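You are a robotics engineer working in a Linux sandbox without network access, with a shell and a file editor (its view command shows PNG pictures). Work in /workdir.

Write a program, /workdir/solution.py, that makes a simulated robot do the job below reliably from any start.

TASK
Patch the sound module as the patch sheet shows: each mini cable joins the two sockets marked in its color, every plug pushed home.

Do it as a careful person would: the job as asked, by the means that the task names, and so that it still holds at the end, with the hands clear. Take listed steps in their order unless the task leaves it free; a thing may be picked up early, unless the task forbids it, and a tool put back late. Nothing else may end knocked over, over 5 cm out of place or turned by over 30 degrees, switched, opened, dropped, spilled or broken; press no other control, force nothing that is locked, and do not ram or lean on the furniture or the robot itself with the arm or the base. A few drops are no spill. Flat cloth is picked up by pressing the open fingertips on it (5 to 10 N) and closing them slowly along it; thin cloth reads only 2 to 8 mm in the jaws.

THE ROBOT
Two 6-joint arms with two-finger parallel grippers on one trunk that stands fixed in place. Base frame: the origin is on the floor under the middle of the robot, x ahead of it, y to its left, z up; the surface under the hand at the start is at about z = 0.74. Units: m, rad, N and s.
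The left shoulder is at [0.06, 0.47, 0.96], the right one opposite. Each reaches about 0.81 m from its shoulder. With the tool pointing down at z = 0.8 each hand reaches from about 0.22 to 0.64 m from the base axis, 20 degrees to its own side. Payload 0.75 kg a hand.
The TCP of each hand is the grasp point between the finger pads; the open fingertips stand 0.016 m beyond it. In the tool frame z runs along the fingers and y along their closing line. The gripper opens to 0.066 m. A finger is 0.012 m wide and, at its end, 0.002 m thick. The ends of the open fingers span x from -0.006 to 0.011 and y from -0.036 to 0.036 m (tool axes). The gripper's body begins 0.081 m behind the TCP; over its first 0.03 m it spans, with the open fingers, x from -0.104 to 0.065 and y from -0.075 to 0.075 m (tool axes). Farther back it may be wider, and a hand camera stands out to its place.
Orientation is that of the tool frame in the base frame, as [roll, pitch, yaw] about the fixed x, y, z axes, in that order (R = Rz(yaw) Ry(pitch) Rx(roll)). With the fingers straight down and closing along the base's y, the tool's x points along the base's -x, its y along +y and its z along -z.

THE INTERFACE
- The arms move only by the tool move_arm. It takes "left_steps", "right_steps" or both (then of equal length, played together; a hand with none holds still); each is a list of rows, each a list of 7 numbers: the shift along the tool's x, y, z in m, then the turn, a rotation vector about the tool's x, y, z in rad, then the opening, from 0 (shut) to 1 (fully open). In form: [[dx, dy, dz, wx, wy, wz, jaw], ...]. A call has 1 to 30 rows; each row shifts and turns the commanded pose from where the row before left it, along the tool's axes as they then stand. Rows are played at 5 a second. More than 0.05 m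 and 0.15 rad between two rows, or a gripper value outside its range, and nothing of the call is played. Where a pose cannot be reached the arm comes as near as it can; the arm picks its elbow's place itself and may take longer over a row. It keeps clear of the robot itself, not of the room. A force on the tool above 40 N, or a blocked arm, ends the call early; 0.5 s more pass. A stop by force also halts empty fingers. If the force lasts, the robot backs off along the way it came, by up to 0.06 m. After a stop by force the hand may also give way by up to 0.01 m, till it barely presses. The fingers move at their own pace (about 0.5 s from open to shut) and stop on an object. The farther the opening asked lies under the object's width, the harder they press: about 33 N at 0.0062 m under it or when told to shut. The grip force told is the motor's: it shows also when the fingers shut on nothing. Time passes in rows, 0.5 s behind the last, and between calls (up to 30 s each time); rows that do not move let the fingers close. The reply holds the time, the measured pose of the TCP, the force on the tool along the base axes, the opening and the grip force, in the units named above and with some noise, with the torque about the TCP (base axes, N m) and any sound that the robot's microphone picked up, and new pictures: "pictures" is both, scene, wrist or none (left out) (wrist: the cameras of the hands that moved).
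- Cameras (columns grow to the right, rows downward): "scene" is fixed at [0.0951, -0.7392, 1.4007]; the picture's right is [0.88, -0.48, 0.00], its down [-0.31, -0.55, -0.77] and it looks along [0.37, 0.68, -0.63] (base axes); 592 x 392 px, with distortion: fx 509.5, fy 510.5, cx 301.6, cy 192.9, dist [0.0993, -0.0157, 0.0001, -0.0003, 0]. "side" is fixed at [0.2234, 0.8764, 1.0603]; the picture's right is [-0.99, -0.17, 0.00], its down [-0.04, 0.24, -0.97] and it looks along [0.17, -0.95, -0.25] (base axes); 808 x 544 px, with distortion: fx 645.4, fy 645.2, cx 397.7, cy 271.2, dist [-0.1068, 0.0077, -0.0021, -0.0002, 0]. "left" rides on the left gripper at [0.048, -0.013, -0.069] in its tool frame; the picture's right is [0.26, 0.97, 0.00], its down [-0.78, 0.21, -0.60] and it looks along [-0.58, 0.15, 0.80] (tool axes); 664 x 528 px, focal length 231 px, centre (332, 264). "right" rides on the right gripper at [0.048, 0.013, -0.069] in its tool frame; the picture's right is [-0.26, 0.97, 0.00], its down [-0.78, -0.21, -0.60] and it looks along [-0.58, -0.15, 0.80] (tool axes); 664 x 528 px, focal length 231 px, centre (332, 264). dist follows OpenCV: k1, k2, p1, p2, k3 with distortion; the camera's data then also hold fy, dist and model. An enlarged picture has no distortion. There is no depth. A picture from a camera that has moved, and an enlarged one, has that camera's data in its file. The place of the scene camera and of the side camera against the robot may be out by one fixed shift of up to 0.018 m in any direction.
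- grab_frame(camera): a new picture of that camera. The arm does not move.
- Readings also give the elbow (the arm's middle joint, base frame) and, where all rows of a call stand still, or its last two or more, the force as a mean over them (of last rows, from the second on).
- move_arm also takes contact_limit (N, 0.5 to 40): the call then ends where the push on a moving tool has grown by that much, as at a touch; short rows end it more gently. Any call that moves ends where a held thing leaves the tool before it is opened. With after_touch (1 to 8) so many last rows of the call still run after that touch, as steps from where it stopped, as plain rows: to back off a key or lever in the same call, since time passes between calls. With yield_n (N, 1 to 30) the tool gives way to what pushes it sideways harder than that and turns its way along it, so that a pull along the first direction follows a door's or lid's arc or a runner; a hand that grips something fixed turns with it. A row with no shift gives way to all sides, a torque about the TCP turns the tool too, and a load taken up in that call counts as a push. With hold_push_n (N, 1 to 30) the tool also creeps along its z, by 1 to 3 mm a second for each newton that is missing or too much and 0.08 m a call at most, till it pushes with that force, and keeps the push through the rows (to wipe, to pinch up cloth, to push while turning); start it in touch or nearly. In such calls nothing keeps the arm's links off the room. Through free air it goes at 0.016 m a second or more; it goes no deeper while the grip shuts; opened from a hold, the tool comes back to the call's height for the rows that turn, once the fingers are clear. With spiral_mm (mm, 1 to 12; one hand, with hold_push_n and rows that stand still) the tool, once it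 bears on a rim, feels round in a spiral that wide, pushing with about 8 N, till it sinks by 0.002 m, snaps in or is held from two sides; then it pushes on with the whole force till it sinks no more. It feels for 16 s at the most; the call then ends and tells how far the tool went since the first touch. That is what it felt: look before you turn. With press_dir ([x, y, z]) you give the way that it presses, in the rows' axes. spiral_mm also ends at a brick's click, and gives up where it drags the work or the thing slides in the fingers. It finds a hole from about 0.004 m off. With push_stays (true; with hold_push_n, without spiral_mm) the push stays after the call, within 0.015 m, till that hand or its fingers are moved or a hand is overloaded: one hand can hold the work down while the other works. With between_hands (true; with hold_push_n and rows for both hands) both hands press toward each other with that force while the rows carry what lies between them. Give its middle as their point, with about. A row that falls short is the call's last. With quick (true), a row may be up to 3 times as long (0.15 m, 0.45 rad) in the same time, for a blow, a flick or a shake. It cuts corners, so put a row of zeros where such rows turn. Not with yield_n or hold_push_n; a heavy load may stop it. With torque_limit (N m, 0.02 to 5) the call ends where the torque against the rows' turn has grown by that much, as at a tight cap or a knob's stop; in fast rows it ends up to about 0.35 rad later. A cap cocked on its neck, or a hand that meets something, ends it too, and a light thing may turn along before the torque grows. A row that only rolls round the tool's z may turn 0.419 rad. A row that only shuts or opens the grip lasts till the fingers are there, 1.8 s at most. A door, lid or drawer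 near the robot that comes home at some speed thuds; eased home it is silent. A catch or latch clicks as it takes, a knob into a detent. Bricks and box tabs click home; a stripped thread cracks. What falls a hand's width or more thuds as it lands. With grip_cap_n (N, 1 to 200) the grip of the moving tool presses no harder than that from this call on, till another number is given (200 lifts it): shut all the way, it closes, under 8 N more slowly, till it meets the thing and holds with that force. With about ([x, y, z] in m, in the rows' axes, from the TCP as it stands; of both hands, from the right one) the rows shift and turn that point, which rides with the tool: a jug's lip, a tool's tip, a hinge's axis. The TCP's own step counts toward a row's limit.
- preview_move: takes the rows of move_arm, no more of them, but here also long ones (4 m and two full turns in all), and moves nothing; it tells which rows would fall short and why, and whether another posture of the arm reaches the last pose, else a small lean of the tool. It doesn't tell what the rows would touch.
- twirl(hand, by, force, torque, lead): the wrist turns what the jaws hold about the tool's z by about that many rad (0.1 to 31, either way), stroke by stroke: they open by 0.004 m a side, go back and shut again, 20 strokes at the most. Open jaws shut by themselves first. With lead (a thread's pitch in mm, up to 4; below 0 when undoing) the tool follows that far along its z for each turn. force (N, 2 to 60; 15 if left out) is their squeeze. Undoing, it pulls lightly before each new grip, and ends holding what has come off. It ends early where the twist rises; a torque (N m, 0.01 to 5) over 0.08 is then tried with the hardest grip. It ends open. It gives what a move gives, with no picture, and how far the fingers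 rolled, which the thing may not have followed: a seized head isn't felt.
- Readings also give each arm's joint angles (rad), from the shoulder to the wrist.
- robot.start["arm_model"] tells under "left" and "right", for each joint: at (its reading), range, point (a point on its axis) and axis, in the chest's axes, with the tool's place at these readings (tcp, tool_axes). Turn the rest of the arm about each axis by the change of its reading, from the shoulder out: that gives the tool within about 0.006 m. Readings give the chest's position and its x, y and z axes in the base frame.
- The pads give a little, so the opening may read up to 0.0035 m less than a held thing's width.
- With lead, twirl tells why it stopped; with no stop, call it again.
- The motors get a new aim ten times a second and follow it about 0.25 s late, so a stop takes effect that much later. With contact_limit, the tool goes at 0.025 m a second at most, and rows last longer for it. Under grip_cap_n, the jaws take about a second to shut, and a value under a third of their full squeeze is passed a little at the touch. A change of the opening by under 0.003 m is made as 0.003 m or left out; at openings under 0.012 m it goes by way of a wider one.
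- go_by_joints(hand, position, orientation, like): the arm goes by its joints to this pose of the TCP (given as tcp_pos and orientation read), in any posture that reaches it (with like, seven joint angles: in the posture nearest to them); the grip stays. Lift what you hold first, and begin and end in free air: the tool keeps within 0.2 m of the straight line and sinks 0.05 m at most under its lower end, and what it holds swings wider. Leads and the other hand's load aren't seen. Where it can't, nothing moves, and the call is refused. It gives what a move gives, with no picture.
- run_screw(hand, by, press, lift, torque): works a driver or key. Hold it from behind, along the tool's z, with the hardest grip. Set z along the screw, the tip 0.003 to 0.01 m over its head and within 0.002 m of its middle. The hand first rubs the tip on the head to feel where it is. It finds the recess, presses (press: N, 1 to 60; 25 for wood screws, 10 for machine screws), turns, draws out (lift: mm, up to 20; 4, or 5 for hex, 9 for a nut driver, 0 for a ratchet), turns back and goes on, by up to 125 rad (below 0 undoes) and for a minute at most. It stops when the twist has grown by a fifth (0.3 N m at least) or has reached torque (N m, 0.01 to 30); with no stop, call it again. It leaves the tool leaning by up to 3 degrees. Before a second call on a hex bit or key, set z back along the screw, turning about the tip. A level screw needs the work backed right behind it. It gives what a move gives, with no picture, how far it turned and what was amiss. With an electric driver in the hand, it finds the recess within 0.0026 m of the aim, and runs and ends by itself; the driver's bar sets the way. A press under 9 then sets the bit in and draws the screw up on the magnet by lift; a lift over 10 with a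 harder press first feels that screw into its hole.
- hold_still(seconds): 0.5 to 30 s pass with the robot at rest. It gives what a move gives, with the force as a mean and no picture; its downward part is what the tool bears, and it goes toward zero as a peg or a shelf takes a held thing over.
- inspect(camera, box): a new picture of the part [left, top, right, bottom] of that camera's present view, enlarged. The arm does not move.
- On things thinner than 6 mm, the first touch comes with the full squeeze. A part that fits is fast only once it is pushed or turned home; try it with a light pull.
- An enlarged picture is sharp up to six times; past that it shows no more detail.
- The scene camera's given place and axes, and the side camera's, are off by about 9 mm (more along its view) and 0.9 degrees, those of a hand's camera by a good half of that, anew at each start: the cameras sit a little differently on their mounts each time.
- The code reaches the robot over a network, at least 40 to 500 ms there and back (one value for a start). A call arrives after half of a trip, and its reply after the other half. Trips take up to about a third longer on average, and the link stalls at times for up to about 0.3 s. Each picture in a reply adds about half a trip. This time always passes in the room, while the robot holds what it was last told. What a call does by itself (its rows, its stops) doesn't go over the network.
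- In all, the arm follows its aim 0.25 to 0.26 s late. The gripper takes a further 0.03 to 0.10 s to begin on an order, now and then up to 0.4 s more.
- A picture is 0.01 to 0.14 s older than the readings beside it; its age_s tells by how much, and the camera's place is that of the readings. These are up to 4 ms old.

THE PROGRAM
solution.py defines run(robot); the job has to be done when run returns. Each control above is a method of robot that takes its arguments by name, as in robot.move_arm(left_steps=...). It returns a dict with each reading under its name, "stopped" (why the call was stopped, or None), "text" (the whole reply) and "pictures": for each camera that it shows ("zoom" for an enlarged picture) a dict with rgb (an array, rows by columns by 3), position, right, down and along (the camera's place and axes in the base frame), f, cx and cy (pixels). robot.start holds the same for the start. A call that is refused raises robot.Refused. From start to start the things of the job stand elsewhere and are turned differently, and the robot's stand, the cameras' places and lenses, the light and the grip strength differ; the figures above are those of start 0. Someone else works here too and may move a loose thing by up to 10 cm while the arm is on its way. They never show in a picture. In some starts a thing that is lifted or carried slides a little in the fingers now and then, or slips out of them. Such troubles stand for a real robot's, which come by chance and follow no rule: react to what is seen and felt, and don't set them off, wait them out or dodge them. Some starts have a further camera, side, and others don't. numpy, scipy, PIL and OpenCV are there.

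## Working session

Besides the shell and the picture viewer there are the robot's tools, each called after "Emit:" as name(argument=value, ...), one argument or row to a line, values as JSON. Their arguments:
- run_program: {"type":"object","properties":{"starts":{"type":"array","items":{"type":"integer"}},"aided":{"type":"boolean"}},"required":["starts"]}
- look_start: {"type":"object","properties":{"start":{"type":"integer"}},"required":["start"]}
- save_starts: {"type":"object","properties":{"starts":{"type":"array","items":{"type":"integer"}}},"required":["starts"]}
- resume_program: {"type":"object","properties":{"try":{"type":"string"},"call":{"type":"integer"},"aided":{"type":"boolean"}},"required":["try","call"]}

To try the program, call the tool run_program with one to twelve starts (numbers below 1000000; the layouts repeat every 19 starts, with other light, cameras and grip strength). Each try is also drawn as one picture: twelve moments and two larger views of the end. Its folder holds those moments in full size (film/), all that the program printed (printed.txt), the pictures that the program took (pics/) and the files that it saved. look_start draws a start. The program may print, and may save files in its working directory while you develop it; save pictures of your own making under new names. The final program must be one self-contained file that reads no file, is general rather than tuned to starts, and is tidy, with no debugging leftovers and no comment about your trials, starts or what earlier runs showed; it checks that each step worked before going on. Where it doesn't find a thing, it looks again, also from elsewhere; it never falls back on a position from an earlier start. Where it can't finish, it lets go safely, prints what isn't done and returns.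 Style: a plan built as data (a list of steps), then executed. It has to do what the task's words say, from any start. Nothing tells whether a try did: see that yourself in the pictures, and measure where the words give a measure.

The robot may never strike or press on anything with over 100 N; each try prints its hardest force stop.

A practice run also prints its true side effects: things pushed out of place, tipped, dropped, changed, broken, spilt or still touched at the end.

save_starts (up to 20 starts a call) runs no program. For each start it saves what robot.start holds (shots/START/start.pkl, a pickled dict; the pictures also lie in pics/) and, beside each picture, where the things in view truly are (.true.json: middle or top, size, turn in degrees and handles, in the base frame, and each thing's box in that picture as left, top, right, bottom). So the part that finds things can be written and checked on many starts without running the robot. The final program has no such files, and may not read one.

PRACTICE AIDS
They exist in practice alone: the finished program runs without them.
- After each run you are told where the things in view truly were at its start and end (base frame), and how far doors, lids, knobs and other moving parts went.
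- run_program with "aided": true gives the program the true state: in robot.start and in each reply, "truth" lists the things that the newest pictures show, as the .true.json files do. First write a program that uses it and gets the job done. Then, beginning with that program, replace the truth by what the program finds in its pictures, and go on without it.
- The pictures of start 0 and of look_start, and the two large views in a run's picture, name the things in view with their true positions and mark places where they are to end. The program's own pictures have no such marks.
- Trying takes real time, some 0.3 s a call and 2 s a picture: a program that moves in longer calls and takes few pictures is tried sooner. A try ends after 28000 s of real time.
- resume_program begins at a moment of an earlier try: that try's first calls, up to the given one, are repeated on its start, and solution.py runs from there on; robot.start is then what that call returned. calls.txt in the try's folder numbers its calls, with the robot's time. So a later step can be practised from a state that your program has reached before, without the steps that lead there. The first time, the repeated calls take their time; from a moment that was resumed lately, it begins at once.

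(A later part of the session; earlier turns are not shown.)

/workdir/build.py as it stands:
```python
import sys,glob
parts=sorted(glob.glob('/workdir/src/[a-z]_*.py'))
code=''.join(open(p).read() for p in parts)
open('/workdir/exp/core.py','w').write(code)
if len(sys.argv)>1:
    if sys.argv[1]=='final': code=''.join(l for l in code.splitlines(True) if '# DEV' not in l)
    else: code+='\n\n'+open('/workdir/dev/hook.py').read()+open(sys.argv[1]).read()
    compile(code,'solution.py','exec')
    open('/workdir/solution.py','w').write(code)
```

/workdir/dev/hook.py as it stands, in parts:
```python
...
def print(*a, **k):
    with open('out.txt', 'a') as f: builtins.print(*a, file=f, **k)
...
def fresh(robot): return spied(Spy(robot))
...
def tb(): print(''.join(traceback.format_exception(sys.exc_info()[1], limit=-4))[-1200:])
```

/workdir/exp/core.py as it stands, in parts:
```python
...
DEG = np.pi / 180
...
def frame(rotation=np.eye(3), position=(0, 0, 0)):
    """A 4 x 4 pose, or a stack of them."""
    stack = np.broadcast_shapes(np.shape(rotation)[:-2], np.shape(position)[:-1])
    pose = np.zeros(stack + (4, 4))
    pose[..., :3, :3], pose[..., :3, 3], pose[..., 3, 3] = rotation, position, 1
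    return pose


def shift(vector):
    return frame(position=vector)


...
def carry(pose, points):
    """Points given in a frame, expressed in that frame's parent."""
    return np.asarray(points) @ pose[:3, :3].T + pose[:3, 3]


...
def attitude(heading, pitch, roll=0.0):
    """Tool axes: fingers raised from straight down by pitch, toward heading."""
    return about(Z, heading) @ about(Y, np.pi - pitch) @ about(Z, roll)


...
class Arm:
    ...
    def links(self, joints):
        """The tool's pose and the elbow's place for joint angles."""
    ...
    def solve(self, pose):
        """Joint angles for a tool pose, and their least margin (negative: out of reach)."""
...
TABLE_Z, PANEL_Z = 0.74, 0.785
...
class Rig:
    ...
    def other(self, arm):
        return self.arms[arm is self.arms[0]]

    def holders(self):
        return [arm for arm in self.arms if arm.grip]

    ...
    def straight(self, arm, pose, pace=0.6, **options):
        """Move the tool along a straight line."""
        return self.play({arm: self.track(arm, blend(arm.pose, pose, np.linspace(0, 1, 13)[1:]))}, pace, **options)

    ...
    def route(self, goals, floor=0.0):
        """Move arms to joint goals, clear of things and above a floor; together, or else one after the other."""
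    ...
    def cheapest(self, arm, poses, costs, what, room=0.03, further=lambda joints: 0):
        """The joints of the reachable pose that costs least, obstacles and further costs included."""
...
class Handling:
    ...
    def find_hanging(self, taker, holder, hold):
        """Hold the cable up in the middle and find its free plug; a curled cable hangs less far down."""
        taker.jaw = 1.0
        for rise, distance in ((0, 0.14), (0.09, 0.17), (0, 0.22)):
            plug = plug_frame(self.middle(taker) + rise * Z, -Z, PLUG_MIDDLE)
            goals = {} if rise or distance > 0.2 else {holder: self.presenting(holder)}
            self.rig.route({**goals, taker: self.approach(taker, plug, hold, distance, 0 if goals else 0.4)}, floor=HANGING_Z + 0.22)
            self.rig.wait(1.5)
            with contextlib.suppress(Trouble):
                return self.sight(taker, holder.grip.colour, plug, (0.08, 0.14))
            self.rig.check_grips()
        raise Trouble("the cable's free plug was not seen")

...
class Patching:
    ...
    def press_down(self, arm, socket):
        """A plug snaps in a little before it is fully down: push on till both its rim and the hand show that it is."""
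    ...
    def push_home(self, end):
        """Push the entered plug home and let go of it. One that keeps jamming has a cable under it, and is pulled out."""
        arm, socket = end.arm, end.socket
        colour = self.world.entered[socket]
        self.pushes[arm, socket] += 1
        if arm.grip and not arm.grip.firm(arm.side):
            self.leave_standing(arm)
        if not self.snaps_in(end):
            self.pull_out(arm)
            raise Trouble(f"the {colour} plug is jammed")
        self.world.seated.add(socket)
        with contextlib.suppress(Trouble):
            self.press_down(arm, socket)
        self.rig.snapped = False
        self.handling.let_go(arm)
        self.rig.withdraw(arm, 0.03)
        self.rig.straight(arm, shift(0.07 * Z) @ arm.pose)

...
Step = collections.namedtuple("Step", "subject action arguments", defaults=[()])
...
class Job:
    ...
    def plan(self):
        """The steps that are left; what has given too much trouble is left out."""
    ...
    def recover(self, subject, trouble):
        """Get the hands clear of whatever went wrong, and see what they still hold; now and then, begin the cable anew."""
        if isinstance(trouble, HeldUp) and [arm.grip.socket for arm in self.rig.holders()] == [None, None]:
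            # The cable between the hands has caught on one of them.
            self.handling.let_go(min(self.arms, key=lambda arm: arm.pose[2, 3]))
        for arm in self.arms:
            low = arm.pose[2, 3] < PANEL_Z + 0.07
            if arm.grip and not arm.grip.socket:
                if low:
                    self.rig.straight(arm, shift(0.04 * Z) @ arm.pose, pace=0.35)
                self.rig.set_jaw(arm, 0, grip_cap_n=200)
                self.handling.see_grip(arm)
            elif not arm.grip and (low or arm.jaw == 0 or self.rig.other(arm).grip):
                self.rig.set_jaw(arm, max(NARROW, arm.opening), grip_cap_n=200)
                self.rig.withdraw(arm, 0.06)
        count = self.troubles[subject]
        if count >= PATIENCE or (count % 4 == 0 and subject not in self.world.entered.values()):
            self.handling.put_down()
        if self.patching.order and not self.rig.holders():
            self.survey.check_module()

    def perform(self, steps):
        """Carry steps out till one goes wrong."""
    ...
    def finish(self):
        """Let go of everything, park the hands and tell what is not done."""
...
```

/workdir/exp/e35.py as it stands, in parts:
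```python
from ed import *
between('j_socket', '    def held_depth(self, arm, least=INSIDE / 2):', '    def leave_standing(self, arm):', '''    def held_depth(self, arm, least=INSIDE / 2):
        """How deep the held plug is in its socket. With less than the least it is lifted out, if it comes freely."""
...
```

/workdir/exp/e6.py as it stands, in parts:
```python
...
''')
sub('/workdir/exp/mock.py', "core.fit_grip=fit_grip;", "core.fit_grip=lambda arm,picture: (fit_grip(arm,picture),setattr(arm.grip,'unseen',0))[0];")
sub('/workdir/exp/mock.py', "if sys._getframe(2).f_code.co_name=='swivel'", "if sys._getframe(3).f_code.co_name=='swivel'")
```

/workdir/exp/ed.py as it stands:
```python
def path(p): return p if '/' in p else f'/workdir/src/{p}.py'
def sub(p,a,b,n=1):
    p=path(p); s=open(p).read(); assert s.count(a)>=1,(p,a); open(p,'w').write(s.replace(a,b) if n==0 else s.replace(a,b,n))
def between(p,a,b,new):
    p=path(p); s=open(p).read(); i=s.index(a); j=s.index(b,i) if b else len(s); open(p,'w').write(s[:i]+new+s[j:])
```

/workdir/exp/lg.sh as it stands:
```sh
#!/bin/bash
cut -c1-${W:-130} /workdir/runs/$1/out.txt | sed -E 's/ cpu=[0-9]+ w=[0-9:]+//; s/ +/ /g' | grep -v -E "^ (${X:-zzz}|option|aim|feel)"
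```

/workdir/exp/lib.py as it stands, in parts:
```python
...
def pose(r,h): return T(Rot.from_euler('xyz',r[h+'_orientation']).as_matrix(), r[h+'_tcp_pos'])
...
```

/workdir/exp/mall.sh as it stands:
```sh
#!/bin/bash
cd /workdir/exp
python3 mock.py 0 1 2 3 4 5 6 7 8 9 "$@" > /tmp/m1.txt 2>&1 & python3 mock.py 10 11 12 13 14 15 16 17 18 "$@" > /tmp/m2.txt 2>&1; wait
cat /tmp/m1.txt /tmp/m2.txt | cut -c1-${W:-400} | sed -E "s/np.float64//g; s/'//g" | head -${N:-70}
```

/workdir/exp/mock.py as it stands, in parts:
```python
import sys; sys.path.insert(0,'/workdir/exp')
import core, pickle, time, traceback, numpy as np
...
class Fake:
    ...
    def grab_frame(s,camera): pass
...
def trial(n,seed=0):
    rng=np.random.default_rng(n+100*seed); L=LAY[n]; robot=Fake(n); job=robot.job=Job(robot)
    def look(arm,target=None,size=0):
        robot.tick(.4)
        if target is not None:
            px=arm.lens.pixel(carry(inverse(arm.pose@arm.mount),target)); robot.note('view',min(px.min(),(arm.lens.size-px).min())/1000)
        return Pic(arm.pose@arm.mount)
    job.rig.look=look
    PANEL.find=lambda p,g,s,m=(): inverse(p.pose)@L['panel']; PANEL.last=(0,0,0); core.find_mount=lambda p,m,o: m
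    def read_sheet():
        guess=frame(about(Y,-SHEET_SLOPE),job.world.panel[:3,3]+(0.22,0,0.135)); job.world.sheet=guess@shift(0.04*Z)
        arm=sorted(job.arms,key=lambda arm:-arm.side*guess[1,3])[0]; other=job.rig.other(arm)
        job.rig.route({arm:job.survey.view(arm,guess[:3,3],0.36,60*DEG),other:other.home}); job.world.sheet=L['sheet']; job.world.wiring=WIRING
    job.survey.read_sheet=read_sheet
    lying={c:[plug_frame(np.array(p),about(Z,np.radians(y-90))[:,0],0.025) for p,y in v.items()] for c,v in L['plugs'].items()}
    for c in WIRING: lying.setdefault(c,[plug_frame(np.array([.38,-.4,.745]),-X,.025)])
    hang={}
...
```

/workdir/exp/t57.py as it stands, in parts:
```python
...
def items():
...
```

```bash
cd /workdir; cat > /tmp/e3.py <<'E'
import sys; sys.path.insert(0,'/workdir/exp')
from ed import *
sub('j_socket','''        with contextlib.suppress(Trouble):
            self.press_down(arm, socket)
        self.rig.snapped = False
''','''        self.rig.snapped = False
        self.press_down(arm, socket)
''')
sub('k_job','''            low = arm.pose[2, 3] < PANEL_Z + 0.07
''','''            low = arm.pose[2, 3] < PANEL_Z + 0.07
            if arm.grip and arm.grip.socket in self.world.seated:
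                arm.grip = None
''')
sub('/workdir/exp/mock.py',"core.find_mount=lambda p,m,o: m","core.find_mount=lambda p,m,o: m; core.warm_cast=lambda *a: 0")
E
python3 /tmp/e3.py; python3 build.py; time exp/mall.sh
```

```text
0 seated 12 t 732 cpu 15 {} gyrpbo
     {table: (-0.015, swivel.pick green, (left, [play, straight, swivel], 0, 3, [-0.16, 0.84, 1.65, -1.23, 0.97, -0.81])), plugs: (-0.005, take_standing orange r(1, 5)48, (right, [set_jaw, shut, take_standing], 0, 1, [0.53, 0.59, 1.84, 1.58, 0.48, -2.07]))}
1 seated 12 t 731 cpu 18 {} gypbro
     {margin: (-0.037, take_standing purple l(0, 1)48, (left, [play, straight, bring], 2, 3, [-1.16, 0.64, 1.76, 1.88, 0.21, -2.08])), table: (-0.005, swivel.pick purple, (left, [play, straight, swivel], 0, 2, [-0.53, 0.75, 1.8, -0.8, 1.26, -0.52])), plugs: (-0.009, enter red r(2, 4)48, (right, [nudge, peck, enter], 6, 10, [0.28, 0.69, 1.86, 1.43, 1.06, -2.35]))
2 seated 12 t 701 cpu 19 {} gyrpbo
     {table: (-0.005, swivel.pick yellow, (left, [play, straight, swivel], 0, 2, [0.15, 0.8, 1.68, -0.29, 1.52, -0.23])), plugs: (-0.006, take_standing red r(2, 4)48, (right, [set_jaw, shut, take_standing], 0, 1, [1.0, 0.7, 1.61, -1.37, 0.46, 1.8]))}
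3 seated 12 t 707 cpu 20 {} gyrpbo
     {table: (-0.006, swivel.pick orange, (right, [play, straight, swivel], 0, 2, [0.05, 0.89, 1.47, 0.25, 1.65, 0.22])), plugs: (-0.006, take_standing red r(2, 4)48, (right, [set_jaw, shut, take_standing], 0, 1, [0.82, 0.9, 1.2, -0.98, 0.48, 1.3]))}
4 seated 12 t 711 cpu 20 {} gyrpbo
     {table: (-0.007, swivel.pick green, (left, [play, straight, swivel], 0, 2, [-0.08, 0.89, 1.47, -0.81, 1.36, -0.7])), module: (-0.001, push_home green l(1, 1)48, (left, [set_jaw, let_go, leave_standing], 0, 1, [-1.06, 0.64, 1.98, 1.95, 0.82, -2.56])), plugs: (-0.006, take_standing red r(2, 4)48, (right, [set_jaw, shut, take_standing], 0, 1, [0.95, 0.7, 1.6, 
5 seated 12 t 729 cpu 14 {} gyrpbo
     {table: (-0.007, swivel.pick yellow, (left, [play, straight, swivel], 0, 2, [-0.03, 1.04, 1.15, -0.03, 1.85, -0.03])), plugs: (-0.006, take_standing red r(2, 4)48, (right, [set_jaw, shut, take_standing], 0, 1, [0.87, 1.0, 0.98, -0.73, 0.47, 0.96]))}
6 seated 12 t 717 cpu 12 {} gyrpbo
     {table: (-0.006, swivel.pick green, (left, [play, straight, swivel], 0, 2, [-0.22, 0.81, 1.67, -0.92, 1.21, -0.67])), plugs: (-0.005, take_standing orange r(1, 5)48, (right, [set_jaw, shut, take_standing], 0, 1, [0.49, 0.61, 1.8, 1.51, 0.5, -2.02]))}
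7 seated 12 t 704 cpu 15 {} gyrpbo
     {table: (-0.006, swivel.pick orange, (right, [play, straight, swivel], 0, 2, [0.05, 0.89, 1.46, 0.25, 1.65, 0.22])), plugs: (-0.006, take_standing red r(2, 4)48, (right, [set_jaw, shut, take_standing], 0, 1, [0.86, 1.02, 0.95, -0.77, 0.53, 1.05]))}
8 seated 12 t 697 cpu 19 {} gybrpo
     {table: (0.004, swivel.pick green, (left, [play, straight, swivel], 0, 2, [-0.41, 0.88, 1.45, -0.94, 1.15, -0.9])), plugs: (-0.006, take_standing yellow l(1, 0)48, (left, [set_jaw, shut, take_standing], 0, 1, [-1.12, 0.66, 1.7, 1.4, 0.54, -1.92]))}
9 seated 12 t 739 cpu 21 {} gbyrpo
     {margin: (-0.038, enter purple l(0, 1)48, (left, [nudge, peck, enter], 6, 10, [-0.52, 0.44, 2.56, -2.12, 1.0, 2.99])), table: (-0.006, swivel.pick blue, (right, [play, straight, swivel], 0, 2, [0.57, 0.79, 1.73, 0.99, 1.15, 0.67])), plugs: (-0.005, take_standing red r(2, 4)48, (right, [set_jaw, shut, take_standing], 0, 1, [1.17, 0.69, 1.62, -1.38, 0.46, 1.8
{find_module: 3, read_sheet: 3, find_cables: 4, pick_up: 73, swivel.pick: 80, lift: 69, take_hanging: 88, spread: 33, take_ends: 5, hover: 87, enter: 105, push_home: 156, take_standing: 29, look_over: 4, finish: 1}
10 seated 12 t 725 cpu 16 {} gyrpbo
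     {table: (-0.007, swivel.pick purple, (left, [play, straight, swivel], 0, 2, [0.18, 0.9, 1.46, -0.64, 1.48, -0.57])), module: (-0.003, push_home green l(1, 1)48, (left, [set_jaw, let_go, leave_standing], 0, 1, [-1.0, 0.6, 2.1, 1.89, 0.9, -2.62])), plugs: (-0.006, take_standing purple l(0, 1)48, (left, [set_jaw, shut, take_standing], 0, 1, [-1.07, 0.54, 1.95,
11 seated 12 t 682 cpu 18 {} gyrpbo
     {plugs: (-0.006, take_standing red r(2, 4)48, (right, [set_jaw, shut, take_standing], 0, 1, [0.95, 0.55, 1.93, -1.76, 0.43, 2.19]))}
12 seated 12 t 717 cpu 19 {} gybrpo
     {table: (-0.007, swivel.pick red, (right, [play, straight, swivel], 0, 2, [-0.23, 0.86, 1.55, 1.11, 1.07, 0.86])), plugs: (-0.006, take_standing red r(2, 4)52, (right, [set_jaw, shut, take_standing], 0, 1, [0.65, 0.6, 1.86, -2.13, 0.34, 2.4]))}
13 seated 12 t 716 cpu 20 {} gyrpbo
     {table: (-0.007, swivel.pick purple, (left, [play, straight, swivel], 0, 2, [0.12, 0.92, 1.42, -0.84, 1.35, -0.75])), module: (-0.002, push_home red r(2, 4)48, (right, [set_jaw, let_go, leave_standing], 0, 1, [0.94, 0.83, 1.55, -1.99, 0.57, 2.33])), plugs: (-0.006, take_standing red r(2, 4)48, (right, [set_jaw, shut, take_standing], 0, 1, [0.9, 0.8, 1.39, -
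14 seated 12 t 730 cpu 20 {} gyrpbo
     {table: (-0.008, swivel.pick green, (left, [play, straight, swivel], 0, 2, [-0.26, 0.91, 1.43, -1.06, 1.12, -0.91])), module: (-0.0, push_home green l(1, 1)48, (left, [set_jaw, let_go, leave_standing], 0, 1, [-1.0, 0.8, 1.6, 1.85, 0.66, -2.29])), plugs: (-0.005, take_standing orange r(1, 5)48, (right, [set_jaw, shut, take_standing], 0, 1, [0.44, 0.59, 1.85,
15 seated 12 t 720 cpu 14 {} gyrpbo
     {table: (-0.005, swivel.pick purple, (left, [play, straight, swivel], 0, 2, [-0.18, 0.78, 1.75, -0.34, 1.47, -0.25])), plugs: (-0.006, take_standing red r(2, 4)48, (right, [set_jaw, shut, take_standing], 0, 1, [1.05, 0.7, 1.62, -1.36, 0.49, 1.82]))}
16 seated 12 t 719 cpu 12 {} gyrpbo
     {table: (-0.007, swivel.pick yellow, (left, [play, straight, swivel], 0, 2, [-0.57, 0.88, 1.51, 0.73, 1.4, 0.62])), plugs: (-0.005, take_standing blue r(2, 5)48, (right, [set_jaw, shut, take_standing], 0, 1, [0.5, 0.68, 1.66, 1.38, 0.51, -1.87]))}
17 seated 12 t 737 cpu 16 {} gyrpbo
     {table: (-0.006, swivel.pick orange, (right, [play, straight, swivel], 0, 2, [0.05, 0.9, 1.46, 0.25, 1.65, 0.22])), module: (-0.001, push_home green l(1, 1)48, (left, [set_jaw, let_go, leave_standing], 0, 1, [-1.02, 0.56, 2.18, 1.89, 0.91, -2.67])), plugs: (-0.006, take_standing green r(1, 2)48, (right, [set_jaw, shut, take_standing], 0, 1, [1.17, 1.12, 0.7
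18 seated 12 t 727 cpu 19 {} gyrpbo
     {table: (-0.007, swivel.pick purple, (left, [play, straight, swivel], 0, 2, [-0.13, 0.89, 1.49, -0.84, 1.32, -0.72])), plugs: (-0.005, take_standing orange r(1, 5)48, (right, [set_jaw, shut, take_standing], 0, 1, [0.43, 0.53, 1.96, 1.62, 0.54, -2.2]))}
{find_module: 2, read_sheet: 2, find_cables: 4, pick_up: 71, swivel.pick: 79, lift: 78, take_hanging: 85, spread: 35, take_ends: 5, hover: 70, enter: 102, push_home: 159, take_standing: 29, look_over: 4, finish: 1}
real	2m58.362s
user	5m30.628s
sys	0m1.230s
```

```bash
cd /workdir; cat > dev/d3.py <<'E'
def shove(job, side, far):
    """Practice only: push the module toward a side, and leave the world's picture of it stale."""
    arm = job.arms[side > 0]; other = job.rig.other(arm)
    tip = carry(job.world.panel, (-0.009, -side * 0.195, 0)); tip[2] = 0.787
    heads = np.arange(-40, 41, 10) * DEG
    poses = frame(attitude(heads, 12 * DEG), tip)
    arm.jaw = 0
    pose = arm.links(job.rig.cheapest(arm, shift(0.06 * Z) @ poses, abs(heads), 'the shove'))[0]
    job.rig.route({arm: arm.solve(pose)[0], other: other.home})
    way = side * job.world.panel[:3, 1]
    try:
        job.rig.straight(arm, shift(-0.06 * Z) @ pose, pace=0.4)
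        job.rig.straight(arm, shift(-0.06 * Z + (far + 0.05) * way) @ pose, pace=0.25)
    except Trouble as e: print('shove', e)
    print('shoved', (arm.pose - pose)[:3, 3].round(3), arm.force)
    job.rig.straight(arm, shift(-0.025 * way) @ arm.pose, pace=0.4)
    job.rig.straight(arm, shift(0.1 * Z) @ arm.pose)
    arm.jaw = 1.0
    job.rig.robot.grab_frame(camera='scene')


def run(robot):
    number = int(os.getcwd().rsplit('start', 1)[1])
    job = fresh(robot)
    try:
        if number >= 2000:
            while not job.patching.order and (plan := job.plan()):
                job.perform(plan)
            side = 1 if number % 2 else -1
            ys = {c: side * (p - job.world.panel[:3, 3])[1] for c, p in job.survey.lying.items()}
            near = sorted((c for c in ys if ys[c] > 0), key=ys.get)
            print('near', near, ys)
            shove(job, side, 0.08)
        if 2000 <= number < 3000:
            for colour in near[:1]:
                while job.troubles[colour] < 6 and not job.rig.holders() and job.rig.time < 190:
                    job.perform([Step(colour, job.handling.pick_up, [colour])])
                print('RESULT', colour, bool(job.rig.holders()), job.troubles[colour], dict(job.handling.partings), job.rig.time)
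                job.rig.robot.grab_frame(camera='scene')
            return
        while (plan := job.plan()) and job.troubles.total() < 20:
            job.perform(plan)
        job.finish()
    except Exception: tb()
E
python3 build.py dev/d3.py; cp -r src src_035
```

```text
(no output)
```

Emit:
run_program(
  starts=[2000,2001,2002,2003,2004,2005,2006,2007],
)

```text
start 2000: the program ran to its end; ended at 87 s after 41 calls; force stops 1, the hardest at 40 N; side effects: blue mini b is still touched; picture: runs/035_start2000/film.png
truly, at the start (base frame, m): yellow mini cable middle [0.522, 0.473, 0.742]; yellow mini plug middle [0.425, 0.493, 0.745], turned -90.0 degrees; yellow mini plug middle [0.425, 0.455, 0.745], turned -90.0 degrees; green mini cable middle [0.564, 0.343, 0.742]; green mini plug middle [0.466, 0.331, 0.745], turned -72.0 degrees; green mini plug middle [0.478, 0.295, 0.745], turned -72.0 degrees; red mini cable middle [0.454, -0.214, 0.742]; red mini plug middle [0.364, -0.174, 0.745], turned -106.0 degrees; red mini plug middle [0.356, -0.209, 0.745], turned -102.0 degrees; purple mini cable middle [0.434, 0.246, 0.779]; purple mini plug middle [0.364, 0.289, 0.745], turned -104.0 degrees; purple mini plug middle [0.355, 0.252, 0.745], turned -104.0 degrees; blue mini cable middle [0.595, -0.149, 0.742]; blue mini plug middle [0.508, -0.1, 0.745], turned -108.0 degrees; blue mini plug middle [0.496, -0.136, 0.745], turned -108.0 degrees; orange mini cable middle [0.512, -0.297, 0.742]
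truly, at the end (base frame, m): yellow mini cable middle [0.522, 0.473, 0.742]; yellow mini plug middle [0.425, 0.493, 0.745], turned -90.0 degrees; yellow mini plug middle [0.425, 0.455, 0.745], turned -90.0 degrees; green mini cable middle [0.564, 0.343, 0.742]; green mini plug middle [0.466, 0.331, 0.745], turned -72.0 degrees; green mini plug middle [0.478, 0.295, 0.745], turned -72.0 degrees; red mini cable middle [0.454, -0.214, 0.742]; red mini plug middle [0.364, -0.174, 0.745], turned -106.0 degrees; red mini plug middle [0.356, -0.209, 0.745], turned -102.0 degrees; purple mini cable middle [0.437, 0.245, 0.777]; purple mini plug middle [0.364, 0.289, 0.745], turned -104.0 degrees; purple mini plug middle [0.355, 0.252, 0.746], turned -104.0 degrees; blue mini cable middle [0.479, -0.099, 1.168]; blue mini plug middle [0.459, -0.105, 1.0], turned -102.0 degrees; blue mini plug middle [0.524, -0.157, 1.27], turned 3.0 degrees; orange mini cable middle [0.512, -0.296, 0.743]

start 2001: the program ran to its end; ended at 83 s after 39 calls; force stops 1, the hardest at 43 N; side effects: green mini a is still touched; picture: runs/035_start2001/film.png
truly, at the start (base frame, m): yellow mini cable middle [0.552, 0.315, 0.744]; yellow mini plug middle [0.483, 0.386, 0.745], turned -124.0 degrees; yellow mini plug middle [0.462, 0.354, 0.746], turned -124.0 degrees; green mini cable middle [0.506, 0.244, 0.742]; green mini plug middle [0.409, 0.226, 0.745], turned -69.0 degrees; green mini plug middle [0.423, 0.191, 0.745], turned -69.0 degrees; red mini cable middle [0.419, -0.289, 0.742]; red mini plug middle [0.323, -0.267, 0.745], turned -92.0 degrees; red mini plug middle [0.322, -0.305, 0.745], turned -92.0 degrees; purple mini cable middle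 [0.463, 0.304, 0.742]; purple mini plug middle [0.365, 0.313, 0.745], turned -84.0 degrees; purple mini plug middle [0.367, 0.275, 0.745], turned -84.0 degrees; blue mini cable middle [0.407, -0.192, 0.742]; blue mini plug middle [0.308, -0.192, 0.745], turned -78.0 degrees; blue mini plug middle [0.316, -0.23, 0.745], turned -78.0 degrees; orange mini cable middle [0.561, -0.387, 0.742]
truly, at the end (base frame, m): yellow mini cable middle [0.558, 0.319, 0.743]; yellow mini plug middle [0.488, 0.386, 0.745], turned -123.0 degrees; yellow mini plug middle [0.464, 0.355, 0.746], turned -117.0 degrees; green mini cable middle [0.401, 0.179, 1.16]; green mini plug middle [0.425, 0.243, 1.261], turned 152.0 degrees; green mini plug middle [0.371, 0.175, 0.995], turned -30.0 degrees; red mini cable middle [0.419, -0.289, 0.742]; red mini plug middle [0.323, -0.267, 0.745], turned -92.0 degrees; red mini plug middle [0.322, -0.305, 0.745], turned -92.0 degrees; purple mini cable middle [0.463, 0.305, 0.742]; purple mini plug middle [0.366, 0.313, 0.745], turned -82.0 degrees; purple mini plug middle [0.367, 0.275, 0.746], turned -84.0 degrees; blue mini cable middle [0.407, -0.192, 0.742]; blue mini plug middle [0.308, -0.192, 0.745], turned -78.0 degrees; blue mini plug middle [0.316, -0.23, 0.745], turned -78.0 degrees; orange mini cable middle [0.561, -0.387, 0.742]

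start 2002: the program ran to its end; ended at 72 s after 41 calls; force stops 0; side effects: blue mini b is still touched; picture: runs/035_start2002/film.png
truly, at the start (base frame, m): yellow mini cable middle [0.631, 0.494, 0.742]; yellow mini plug middle [0.533, 0.506, 0.745], turned -86.0 degrees; yellow mini plug middle [0.535, 0.468, 0.745], turned -86.0 degrees; green mini cable middle [0.459, 0.313, 0.742]; green mini plug middle [0.361, 0.32, 0.745], turned -83.0 degrees; green mini plug middle [0.366, 0.282, 0.745], turned -83.0 degrees; red mini cable middle [0.478, -0.206, 0.742]; red mini plug middle [0.399, -0.175, 0.745], turned -124.0 degrees; red mini plug middle [0.377, -0.207, 0.745], turned -124.0 degrees; purple mini cable middle [0.501, 0.398, 0.742]; purple mini plug middle [0.403, 0.409, 0.745], turned -85.0 degrees; purple mini plug middle [0.406, 0.371, 0.745], turned -85.0 degrees; blue mini cable middle [0.424, -0.074, 0.742]; blue mini plug middle [0.359, -0.003, 0.745], turned -87.0 degrees; blue mini plug middle [0.361, -0.041, 0.745], turned -87.0 degrees; orange mini cable middle [0.561, -0.244, 0.742]
truly, at the end (base frame, m): yellow mini cable middle [0.631, 0.494, 0.742]; yellow mini plug middle [0.533, 0.506, 0.745], turned -86.0 degrees; yellow mini plug middle [0.535, 0.468, 0.745], turned -86.0 degrees; green mini cable middle [0.459, 0.313, 0.742]; green mini plug middle [0.361, 0.32, 0.745], turned -83.0 degrees; green mini plug middle [0.366, 0.282, 0.745], turned -83.0 degrees; red mini cable middle [0.481, -0.201, 0.742]; red mini plug middle [0.413, -0.141, 0.746], turned -141.0 degrees; red mini plug middle [0.377, -0.212, 0.746], turned -116.0 degrees; purple mini cable middle [0.501, 0.398, 0.742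]; purple mini plug middle [0.403, 0.409, 0.745], turned -85.0 degrees; purple mini plug middle [0.406, 0.371, 0.745], turned -85.0 degrees; blue mini cable middle [0.427, -0.089, 1.165]; blue mini plug middle [0.453, -0.067, 1.006], turned 96.0 degrees; blue mini plug middle [0.415, -0.116, 1.261], turned 32.0 degrees; orange mini cable middle [0.561, -0.244, 0.743]

start 2003: the program ran to its end; ended at 69 s after 33 calls; force stops 1, the hardest at 47 N; side effects: green mini a is still touched; picture: runs/035_start2003/film.png
truly, at the start (base frame, m): yellow mini cable middle [0.422, 0.287, 0.742]; yellow mini plug middle [0.325, 0.303, 0.745], turned -88.0 degrees; yellow mini plug middle [0.326, 0.266, 0.745], turned -88.0 degrees; green mini cable middle [0.522, 0.159, 0.742]; green mini plug middle [0.426, 0.134, 0.745], turned -65.0 degrees; green mini plug middle [0.442, 0.1, 0.745], turned -65.0 degrees; red mini cable middle [0.465, -0.386, 0.744]; red mini plug middle [0.367, -0.377, 0.746], turned -86.0 degrees; red mini plug middle [0.369, -0.413, 0.745], turned -83.0 degrees; purple mini cable middle [0.42, 0.204, 0.742]; purple mini plug middle [0.322, 0.222, 0.745], turned -89.0 degrees; purple mini plug middle [0.323, 0.184, 0.745], turned -89.0 degrees; blue mini cable middle [0.403, -0.339, 0.742]; blue mini plug middle [0.312, -0.298, 0.745], turned -103.0 degrees; blue mini plug middle [0.304, -0.335, 0.745], turned -103.0 degrees; orange mini cable middle [0.371, -0.434, 0.742]
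truly, at the end (base frame, m): yellow mini cable middle [0.422, 0.287, 0.742]; yellow mini plug middle [0.325, 0.303, 0.745], turned -88.0 degrees; yellow mini plug middle [0.326, 0.266, 0.745], turned -88.0 degrees; green mini cable middle [0.421, 0.094, 1.169]; green mini plug middle [0.445, 0.155, 1.267], turned 156.0 degrees; green mini plug middle [0.414, 0.096, 1.002], turned -53.0 degrees; red mini cable middle [0.465, -0.386, 0.744]; red mini plug middle [0.367, -0.377, 0.746], turned -86.0 degrees; red mini plug middle [0.369, -0.413, 0.745], turned -83.0 degrees; purple mini cable middle [0.42, 0.205, 0.742]; purple mini plug middle [0.322, 0.222, 0.746], turned -89.0 degrees; purple mini plug middle [0.323, 0.184, 0.746], turned -89.0 degrees; blue mini cable middle [0.403, -0.339, 0.742]; blue mini plug middle [0.312, -0.298, 0.745], turned -103.0 degrees; blue mini plug middle [0.304, -0.335, 0.745], turned -103.0 degrees; orange mini cable middle [0.371, -0.434, 0.742]

start 2004: the program ran to its end; ended at 68 s after 33 calls; force stops 1, the hardest at 48 N; side effects: blue mini b is still touched; picture: runs/035_start2004/film.png
truly, at the start (base frame, m): yellow mini cable middle [0.423, 0.444, 0.742]; yellow mini plug middle [0.333, 0.486, 0.745], turned -104.0 degrees; yellow mini plug middle [0.324, 0.449, 0.745], turned -104.0 degrees; green mini cable middle [0.472, 0.309, 0.742]; green mini plug middle [0.42, 0.341, 0.745], turned -98.0 degrees; green mini plug middle [0.415, 0.303, 0.745], turned -98.0 degrees; red mini cable middle [0.448, -0.209, 0.742]; red mini plug middle [0.354, -0.18, 0.745], turned -96.0 degrees; red mini plug middle [0.35, -0.217, 0.745], turned -96.0 degrees; purple mini cable middle [0.317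, 0.361, 0.742]; purple mini plug middle [0.224, 0.395, 0.745], turned -99.0 degrees; purple mini plug middle [0.218, 0.358, 0.745], turned -99.0 degrees; blue mini cable middle [0.403, -0.1, 0.742]; blue mini plug middle [0.305, -0.08, 0.745], turned -90.0 degrees; blue mini plug middle [0.305, -0.118, 0.745], turned -91.0 degrees; orange mini cable middle [0.517, -0.293, 0.742]
truly, at the end (base frame, m): yellow mini cable middle [0.423, 0.444, 0.742]; yellow mini plug middle [0.333, 0.486, 0.745], turned -104.0 degrees; yellow mini plug middle [0.324, 0.449, 0.745], turned -104.0 degrees; green mini cable middle [0.472, 0.309, 0.742]; green mini plug middle [0.42, 0.341, 0.745], turned -98.0 degrees; green mini plug middle [0.415, 0.303, 0.745], turned -98.0 degrees; red mini cable middle [0.448, -0.207, 0.742]; red mini plug middle [0.354, -0.18, 0.746], turned -97.0 degrees; red mini plug middle [0.35, -0.217, 0.746], turned -92.0 degrees; purple mini cable middle [0.317, 0.361, 0.742]; purple mini plug middle [0.224, 0.395, 0.745], turned -99.0 degrees; purple mini plug middle [0.218, 0.358, 0.745], turned -99.0 degrees; blue mini cable middle [0.3, -0.07, 1.169]; blue mini plug middle [0.287, -0.061, 0.999], turned -153.0 degrees; blue mini plug middle [0.323, -0.127, 1.268], turned 43.0 degrees; orange mini cable middle [0.517, -0.293, 0.742]

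start 2005: the program ran to its end; ended at 67 s after 37 calls; force stops 0; side effects: purple mini b is still touched; picture: runs/035_start2005/film.png
truly, at the start (base frame, m): yellow mini cable middle [0.472, 0.442, 0.742]; yellow mini plug middle [0.382, 0.482, 0.745], turned -103.0 degrees; yellow mini plug middle [0.373, 0.445, 0.745], turned -103.0 degrees; green mini cable middle [0.329, 0.203, 0.786]; green mini plug middle [0.257, 0.231, 0.745], turned -96.0 degrees; green mini plug middle [0.253, 0.193, 0.745], turned -96.0 degrees; red mini cable middle [0.539, -0.167, 0.742]; red mini plug middle [0.438, -0.174, 0.745], turned -64.0 degrees; red mini plug middle [0.454, -0.208, 0.745], turned -64.0 degrees; purple mini cable middle [0.551, 0.398, 0.744]; purple mini plug middle [0.453, 0.411, 0.746], turned -87.0 degrees; purple mini plug middle [0.455, 0.372, 0.745], turned -87.0 degrees; blue mini cable middle [0.375, -0.08, 0.742]; blue mini plug middle [0.276, -0.103, 0.745], turned -54.0 degrees; blue mini plug middle [0.298, -0.134, 0.745], turned -54.0 degrees; orange mini cable middle [0.451, -0.241, 0.742]
truly, at the end (base frame, m): yellow mini cable middle [0.471, 0.441, 0.743]; yellow mini plug middle [0.382, 0.482, 0.746], turned -103.0 degrees; yellow mini plug middle [0.372, 0.446, 0.746], turned -102.0 degrees; green mini cable middle [0.329, 0.203, 0.786]; green mini plug middle [0.257, 0.231, 0.745], turned -96.0 degrees; green mini plug middle [0.253, 0.193, 0.745], turned -96.0 degrees; red mini cable middle [0.539, -0.167, 0.742]; red mini plug middle [0.438, -0.174, 0.745], turned -64.0 degrees; red mini plug middle [0.454, -0.208, 0.745], turned -64.0 degrees; purple mini cable middle [0.453, 0.33, 1.162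]; purple mini plug middle [0.483, 0.299, 0.996], turned -18.0 degrees; purple mini plug middle [0.464, 0.399, 1.27], turned -176.0 degrees; blue mini cable middle [0.375, -0.08, 0.742]; blue mini plug middle [0.276, -0.103, 0.745], turned -54.0 degrees; blue mini plug middle [0.298, -0.134, 0.745], turned -54.0 degrees; orange mini cable middle [0.451, -0.241, 0.742]

start 2006: the program ran to its end; ended at 61 s after 33 calls; force stops 1, the hardest at 51 N; side effects: blue mini b is still touched; picture: runs/035_start2006/film.png
truly, at the start (base frame, m): yellow mini cable middle [0.345, 0.387, 0.742]; yellow mini plug middle [0.247, 0.404, 0.745], turned -89.0 degrees; yellow mini plug middle [0.248, 0.366, 0.745], turned -89.0 degrees; green mini cable middle [0.32, 0.158, 0.742]; green mini plug middle [0.24, 0.189, 0.745], turned -124.0 degrees; green mini plug middle [0.219, 0.157, 0.745], turned -124.0 degrees; red mini cable middle [0.509, -0.336, 0.742]; red mini plug middle [0.412, -0.321, 0.745], turned -88.0 degrees; red mini plug middle [0.413, -0.359, 0.745], turned -88.0 degrees; purple mini cable middle [0.439, 0.244, 0.742]; purple mini plug middle [0.357, 0.293, 0.745], turned -118.0 degrees; purple mini plug middle [0.339, 0.26, 0.745], turned -118.0 degrees; blue mini cable middle [0.352, -0.259, 0.742]; blue mini plug middle [0.263, -0.214, 0.745], turned -106.0 degrees; blue mini plug middle [0.253, -0.25, 0.745], turned -106.0 degrees; orange mini cable middle [0.37, -0.4, 0.742]
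truly, at the end (base frame, m): yellow mini cable middle [0.345, 0.387, 0.742]; yellow mini plug middle [0.247, 0.404, 0.745], turned -89.0 degrees; yellow mini plug middle [0.248, 0.366, 0.745], turned -89.0 degrees; green mini cable middle [0.32, 0.158, 0.742]; green mini plug middle [0.24, 0.189, 0.745], turned -124.0 degrees; green mini plug middle [0.219, 0.157, 0.745], turned -124.0 degrees; red mini cable middle [0.51, -0.338, 0.743]; red mini plug middle [0.412, -0.322, 0.746], turned -91.0 degrees; red mini plug middle [0.413, -0.359, 0.746], turned -88.0 degrees; purple mini cable middle [0.439, 0.244, 0.742]; purple mini plug middle [0.357, 0.293, 0.745], turned -118.0 degrees; purple mini plug middle [0.339, 0.26, 0.745], turned -118.0 degrees; blue mini cable middle [0.276, -0.202, 1.161]; blue mini plug middle [0.299, -0.213, 0.993], turned -143.0 degrees; blue mini plug middle [0.276, -0.257, 1.262], turned 32.0 degrees; orange mini cable middle [0.37, -0.4, 0.742]

start 2007: the program ran to its end; ended at 71 s after 35 calls; force stops 1, the hardest at 42 N; side effects: green mini a is still touched; picture: runs/035_start2007/film.png
truly, at the start (base frame, m): yellow mini cable middle [0.452, 0.273, 0.742]; yellow mini plug middle [0.356, 0.298, 0.745], turned -93.0 degrees; yellow mini plug middle [0.354, 0.26, 0.745], turned -93.0 degrees; green mini cable middle [0.566, 0.117, 0.742]; green mini plug middle [0.471, 0.143, 0.745], turned -94.0 degrees; green mini plug middle [0.468, 0.105, 0.745], turned -94.0 degrees; red mini cable middle [0.653, -0.38, 0.742]; red mini plug middle [0.555, -0.373, 0.745], turned -83.0 degrees; red mini plug middle [0.559, -0.411, 0.745], turned -83.0 degrees; purple mini cable middle [0.555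, 0.244, 0.742]; purple mini plug middle [0.458, 0.22, 0.745], turned -65.0 degrees; purple mini plug middle [0.474, 0.185, 0.745], turned -65.0 degrees; blue mini cable middle [0.45, -0.31, 0.742]; blue mini plug middle [0.351, -0.295, 0.745], turned -87.0 degrees; blue mini plug middle [0.353, -0.333, 0.745], turned -87.0 degrees; orange mini cable middle [0.463, -0.421, 0.742]
truly, at the end (base frame, m): yellow mini cable middle [0.452, 0.273, 0.742]; yellow mini plug middle [0.356, 0.298, 0.745], turned -93.0 degrees; yellow mini plug middle [0.354, 0.26, 0.745], turned -93.0 degrees; green mini cable middle [0.442, 0.099, 1.171]; green mini plug middle [0.481, 0.157, 1.27], turned 144.0 degrees; green mini plug middle [0.419, 0.103, 1.005], turned -60.0 degrees; red mini cable middle [0.653, -0.38, 0.742]; red mini plug middle [0.555, -0.373, 0.745], turned -83.0 degrees; red mini plug middle [0.559, -0.411, 0.745], turned -83.0 degrees; purple mini cable middle [0.559, 0.232, 0.742]; purple mini plug middle [0.46, 0.216, 0.746], turned -72.0 degrees; purple mini plug middle [0.479, 0.174, 0.746], turned -65.0 degrees; blue mini cable middle [0.45, -0.31, 0.742]; blue mini plug middle [0.351, -0.295, 0.745], turned -87.0 degrees; blue mini plug middle [0.353, -0.333, 0.745], turned -87.0 degrees; orange mini cable middle [0.463, -0.421, 0.742]
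```

```bash
cd /workdir; for s in 2000 2001 2002 2003 2004 2005 2006 2007; do echo "== $s"; W=150 X="grip|swivel|resting" exp/lg.sh 035_start$s | head -30; done
```

```text
== 2000
 order ('green', 'yellow', 'red', 'purple', 'blue', 'orange')
near ['blue', 'red', 'orange'] {'green': np.float64(-0.20744027924026906), 'yellow': np.float64(-0.3698226823957159), 'red': np.float64(0.287995815945
 STOPPED 11 stopped in row 6 (left hand): the force on the tool passed its limit at 40 N (the readings are from after the stop); the commanded pose 
shove a move ended early (stopped in row 6 (left hand): the force on the tool passed its limit at 40 N (the readings are from after the stop); the com
shoved [ 0.003 -0.018 -0.06 ] [ 3.3 -1.4 0. ]
[14 t=35] pick blue
 pick [inf, 0.68, inf, 2.05] right [ 0.474 -0.133 0.737] 85.0 0.024499999999999997
 flanks 0.0 0.0
 over [ -2.3 2. -39. ] [ 0.4766 -0.1339 0.7375] [-0.93 0.36 -0. ] [1.6 0.5 2.7]
 over [ 1.3 0.7 -2.2] [ 0.4752 -0.1323 0.7387] [-0.93 0.36 -0.02] [-5.5 -3.6 0.6]
 touch 13.2 short 4.7 0.7535 [-4.2 -2.6 11.2]
 neighbour 0.0138
 touch 7.8 short 3.4 0.7545 [-4.2 -3.2 2.1]
 shut 0.01 [ 0.7 0.6 -2.7]
[30 t=58] swivel right
[37 t=72] lift right
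RESULT blue True 0 {} 86.7
== 2001
 order ('green', 'yellow', 'red', 'purple', 'blue', 'orange')
near ['green', 'purple', 'yellow'] {'green': np.float64(0.2193321435948147), 'yellow': np.float64(0.38042202545872733), 'purple': np.float64(0.3026187
 STOPPED 11 stopped in row 8 (right hand): the force on the tool passed its limit at 43 N (the readings are from after the stop); the commanded pose
shove a move ended early (stopped in row 8 (right hand): the force on the tool passed its limit at 43 N (the readings are from after the stop); the co
shoved [ 0.008 0.03 -0.059] [1.9 2.3 0.5]
[14 t=35] pick green
 pick [1.58, inf, 0.47, inf] left [0.389 0.216 0.739] 85.0 0.024499999999999997
 flanks 0.0 0.0
 over [ 1.4 4. -40. ] [0.3882 0.2173 0.7402] [-0.92 -0.38 -0.01] [ 0.9 -1. 2.1]
 over [ 0.8 -0.1 1.9] [0.3866 0.2166 0.7413] [-0.92 -0.38 -0.02] [ 1.6 -1.4 1.1]
 touch 9.1 short 3.7 0.7552 [-5.3 2.6 12.7]
 shut 0.0099 [ 1.2 -1.3 -3.5]
[24 t=51] swivel left
[35 t=68] lift left
RESULT green True 0 {} 82.3
== 2002
 order ('green', 'yellow', 'red', 'purple', 'blue', 'orange')
near ['blue', 'red'] {'yellow': np.float64(-0.39194461791001756), 'purple': np.float64(-0.28798880073805444), 'red': np.float64(0.29049169201231073), 
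 STOPPED 11 stopped in row 12 (left hand): the arm was blocked (hand on something outside); the commanded pose is now the measured one
shove a move ended early (stopped in row 12 (left hand): the arm was blocked (hand on something outside); the commanded pose is now the measured one)
shoved [ 0.026 -0.038 -0.063] [ 5.2 -2.8 -0.3]
[14 t=30] pick blue
 pick [1.09, 0.66, 0.78, 0.88] right [ 0.345 -0.033 0.729] 95.0 0.024499999999999997
 flanks 0.0 0.0
 over [ 13.7 3.4 -32.3] [ 0.3333 -0.0307 0.7371] [-0.99 0.1 -0.06] [-0.3 0.3 1.5]
 over [ 0.8 -0.6 -15.3] [ 0.333 -0.0311 0.7392] [-1. 0.09 -0.01] [0.4 0.1 1.5]
 over [-0.4 2.1 1.1] [ 0.3318 -0.0314 0.739 ] [-1. 0.09 -0.02] [-0.4 -0.8 2.2]
 touch 9.9 short 4.4 0.7543 [-5.8 -8.7 6.3]
 shut 0.0098 [ 3.7 5.1 -3.2]
[26 t=43] swivel right
[37 t=59] lift right
RESULT blue True 0 {} 72.0
== 2003
 order ('green', 'yellow', 'blue', 'red', 'purple', 'orange')
near ['green', 'purple', 'yellow'] {'green': np.float64(0.21856141785849736), 'yellow': np.float64(0.3837883026046509), 'purple': np.float64(0.3042457
 STOPPED 11 stopped in row 7 (right hand): the force on the tool passed its limit at 47 N (the readings are from after the stop); the commanded pose
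shove a move ended early (stopped in row 7 (right hand): the force on the tool passed its limit at 47 N (the readings are from after the stop); the co
shoved [-0.001 0.022 -0.061] [ 1.3 -0.9 5.3]
[14 t=34] pick green
 pick [0.53, 7.19, 1.23, 11.8] left [0.397 0.124 0.74 ] 85.0 0.024499999999999997
 flanks 0.0 0.0
 over [ -7.1 1.7 -39.6] [0.4033 0.1278 0.7424] [-0.9 -0.45 0.02] [-0.1 -0.6 1.7]
 over [-2.4 -0.2 2.4] [0.4052 0.1294 0.7438] [-0.89 -0.46 0.02] [-2. 2.4 1. ]
 touch 8.6 short 4.2 0.7573 [-2.5 2.2 11. ]
 shut 0.0097 [ 3.5 -2.3 -3.9]
[24 t=46] swivel left
[29 t=55] lift left
RESULT green True 0 {} 68.9
== 2004
 order ('green', 'blue', 'yellow', 'red', 'orange', 'purple')
near ['blue', 'red', 'orange'] {'green': np.float64(-0.20379323937128369), 'yellow': np.float64(-0.34986724436314026), 'purple': np.float64(-0.2498417
 STOPPED 11 stopped in row 6 (left hand): the force on the tool passed its limit at 48 N (the readings are from after the stop); the commanded pose 
shove a move ended early (stopped in row 6 (left hand): the force on the tool passed its limit at 48 N (the readings are from after the stop); the com
shoved [ 0.002 -0.024 -0.06 ] [1.1 1.1 4.5]
[14 t=32] pick blue
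 pick [4.01, 0.49, 7.57, 2.21] right [ 0.286 -0.129 0.736] 85.0 0.024499999999999997
 flanks 0.0 0.0
 over [ 2.5 1. -38. ] [ 0.2848 -0.1252 0.7407] [-1. -0.04 0.02] [0.2 1.2 2. ]
 over [-1.6 -0.2 1.6] [ 0.2848 -0.1254 0.7419] [-1. -0.05 0.01] [1.5 0.7 1.5]
 touch 9.4 short 4.5 0.756 [-4.4 -7.6 15.9]
 shut 0.0098 [ 0.5 0.4 -3.9]
[24 t=45] swivel right
[29 t=54] lift right
RESULT blue True 0 {} 67.8
== 2005
 order ('green', 'yellow', 'red', 'purple', 'blue', 'orange')
near ['purple', 'yellow'] {'yellow': np.float64(0.35133588615869504), 'purple': np.float64(0.2866957614322212), 'red': np.float64(-0.30237033753809606
shove the right hand cannot go straight there
shoved [-0. -0. -0.061] [1.5 1.1 1.8]
[13 t=28] pick purple
 pick [0.44, inf, 4.76, inf] left [0.427 0.369 0.744] 85.0 0.024499999999999997
 flanks 0.0 0.0
 over [ -2.7 2.4 -41.8] [0.4298 0.3713 0.7429] [-0.99 -0.13 0.04] [1.3 0.3 2. ]
 over [-1.5 -0.3 1.1] [0.4315 0.3707 0.7434] [-0.99 -0.13 0.04] [-3.1 1.2 1.9]
 touch 9.9 short 3.9 0.7562 [-11.1 1.9 13.2]
 neighbour 0.015
 touch 7.0 short 2.0 0.7561 [-6.5 1.7 5.8]
 shut 0.0099 [ 2. 0.1 -3.7]
[28 t=45] swivel left
[33 t=54] lift left
RESULT purple True 0 {} 66.3
== 2006
 order ('green', 'yellow', 'red', 'purple', 'blue', 'orange')
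near ['blue', 'red'] {'green': np.float64(-0.21258161597216238), 'yellow': np.float64(-0.4241154612442747), 'purple': np.float64(-0.31492266205340697)
 STOPPED 11 stopped in row 7 (left hand): the force on the tool passed its limit at 51 N (the readings are from after the stop); the commanded pose 
shove a move ended early (stopped in row 7 (left hand): the force on the tool passed its limit at 51 N (the readings are from after the stop); the com
shoved [ 0.006 -0.029 -0.062] [ 1.7 -1. 0.3]
[14 t=29] pick blue
 pick [11.25, 2.27, inf, 0.39] right [ 0.227 -0.238 0.74 ] 85.0 0.024499999999999997
 flanks 0.0 0.0
 over [ -4. -1.5 -44.9] [ 0.2292 -0.2406 0.7403] [-0.95 0.3 -0. ] [-0.2 0.4 1.3]
 over [-0.1 0.2 0.8] [ 0.2291 -0.2414 0.7405] [-0.95 0.3 -0.04] [0.7 1.1 1.7]
 touch 10.2 short 5.1 0.7563 [ -8. -10.8 31.4]
 shut 0.0099 [ 0.3 0.3 -3.2]
[24 t=40] swivel right
[29 t=49] lift right
RESULT blue True 0 {} 61.1
== 2007
 order ('green', 'yellow', 'blue', 'red', 'purple', 'orange')
near ['green', 'purple'] {'green': np.float64(0.23228903179452365), 'purple': np.float64(0.31342632550883787), 'red': np.float64(-0.30864098585172844)
 STOPPED 11 stopped in row 8 (right hand): the force on the tool passed its limit at 42 N (the readings are from after the stop); the commanded pose
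shove a move ended early (stopped in row 8 (right hand): the force on the tool passed its limit at 42 N (the readings are from after the stop); the co
shoved [ 0.014 0.034 -0.06 ] [0.3 0.8 0.3]
[14 t=33] pick green
 pick [1.19, 10.46, 0.54, inf] left [0.436 0.149 0.744] 85.0 0.024499999999999997
 flanks 0.0 0.0
 over [ -8.1 1.9 -42.9] [0.4445 0.149 0.7421] [-1. 0.06 0.03] [ 0.9 -1.5 2.1]
 over [-4.7 1.9 1.3] [0.4486 0.1507 0.7412] [-1. 0.06 -0.01] [-5.7 3.9 0.2]
 over [ 0.7 -0.3 1. ] [0.4483 0.1496 0.7424] [-1. 0.06 0.01] [-5.5 4.3 0.8]
 touch 10.0 short 6.9 0.7586 [-7.8 5.8 14.7]
 shut 0.0096 [ 2.9 -1.7 -2.7]
[26 t=48] swivel left
[31 t=57] lift left
RESULT green True 0 {} 70.9
```

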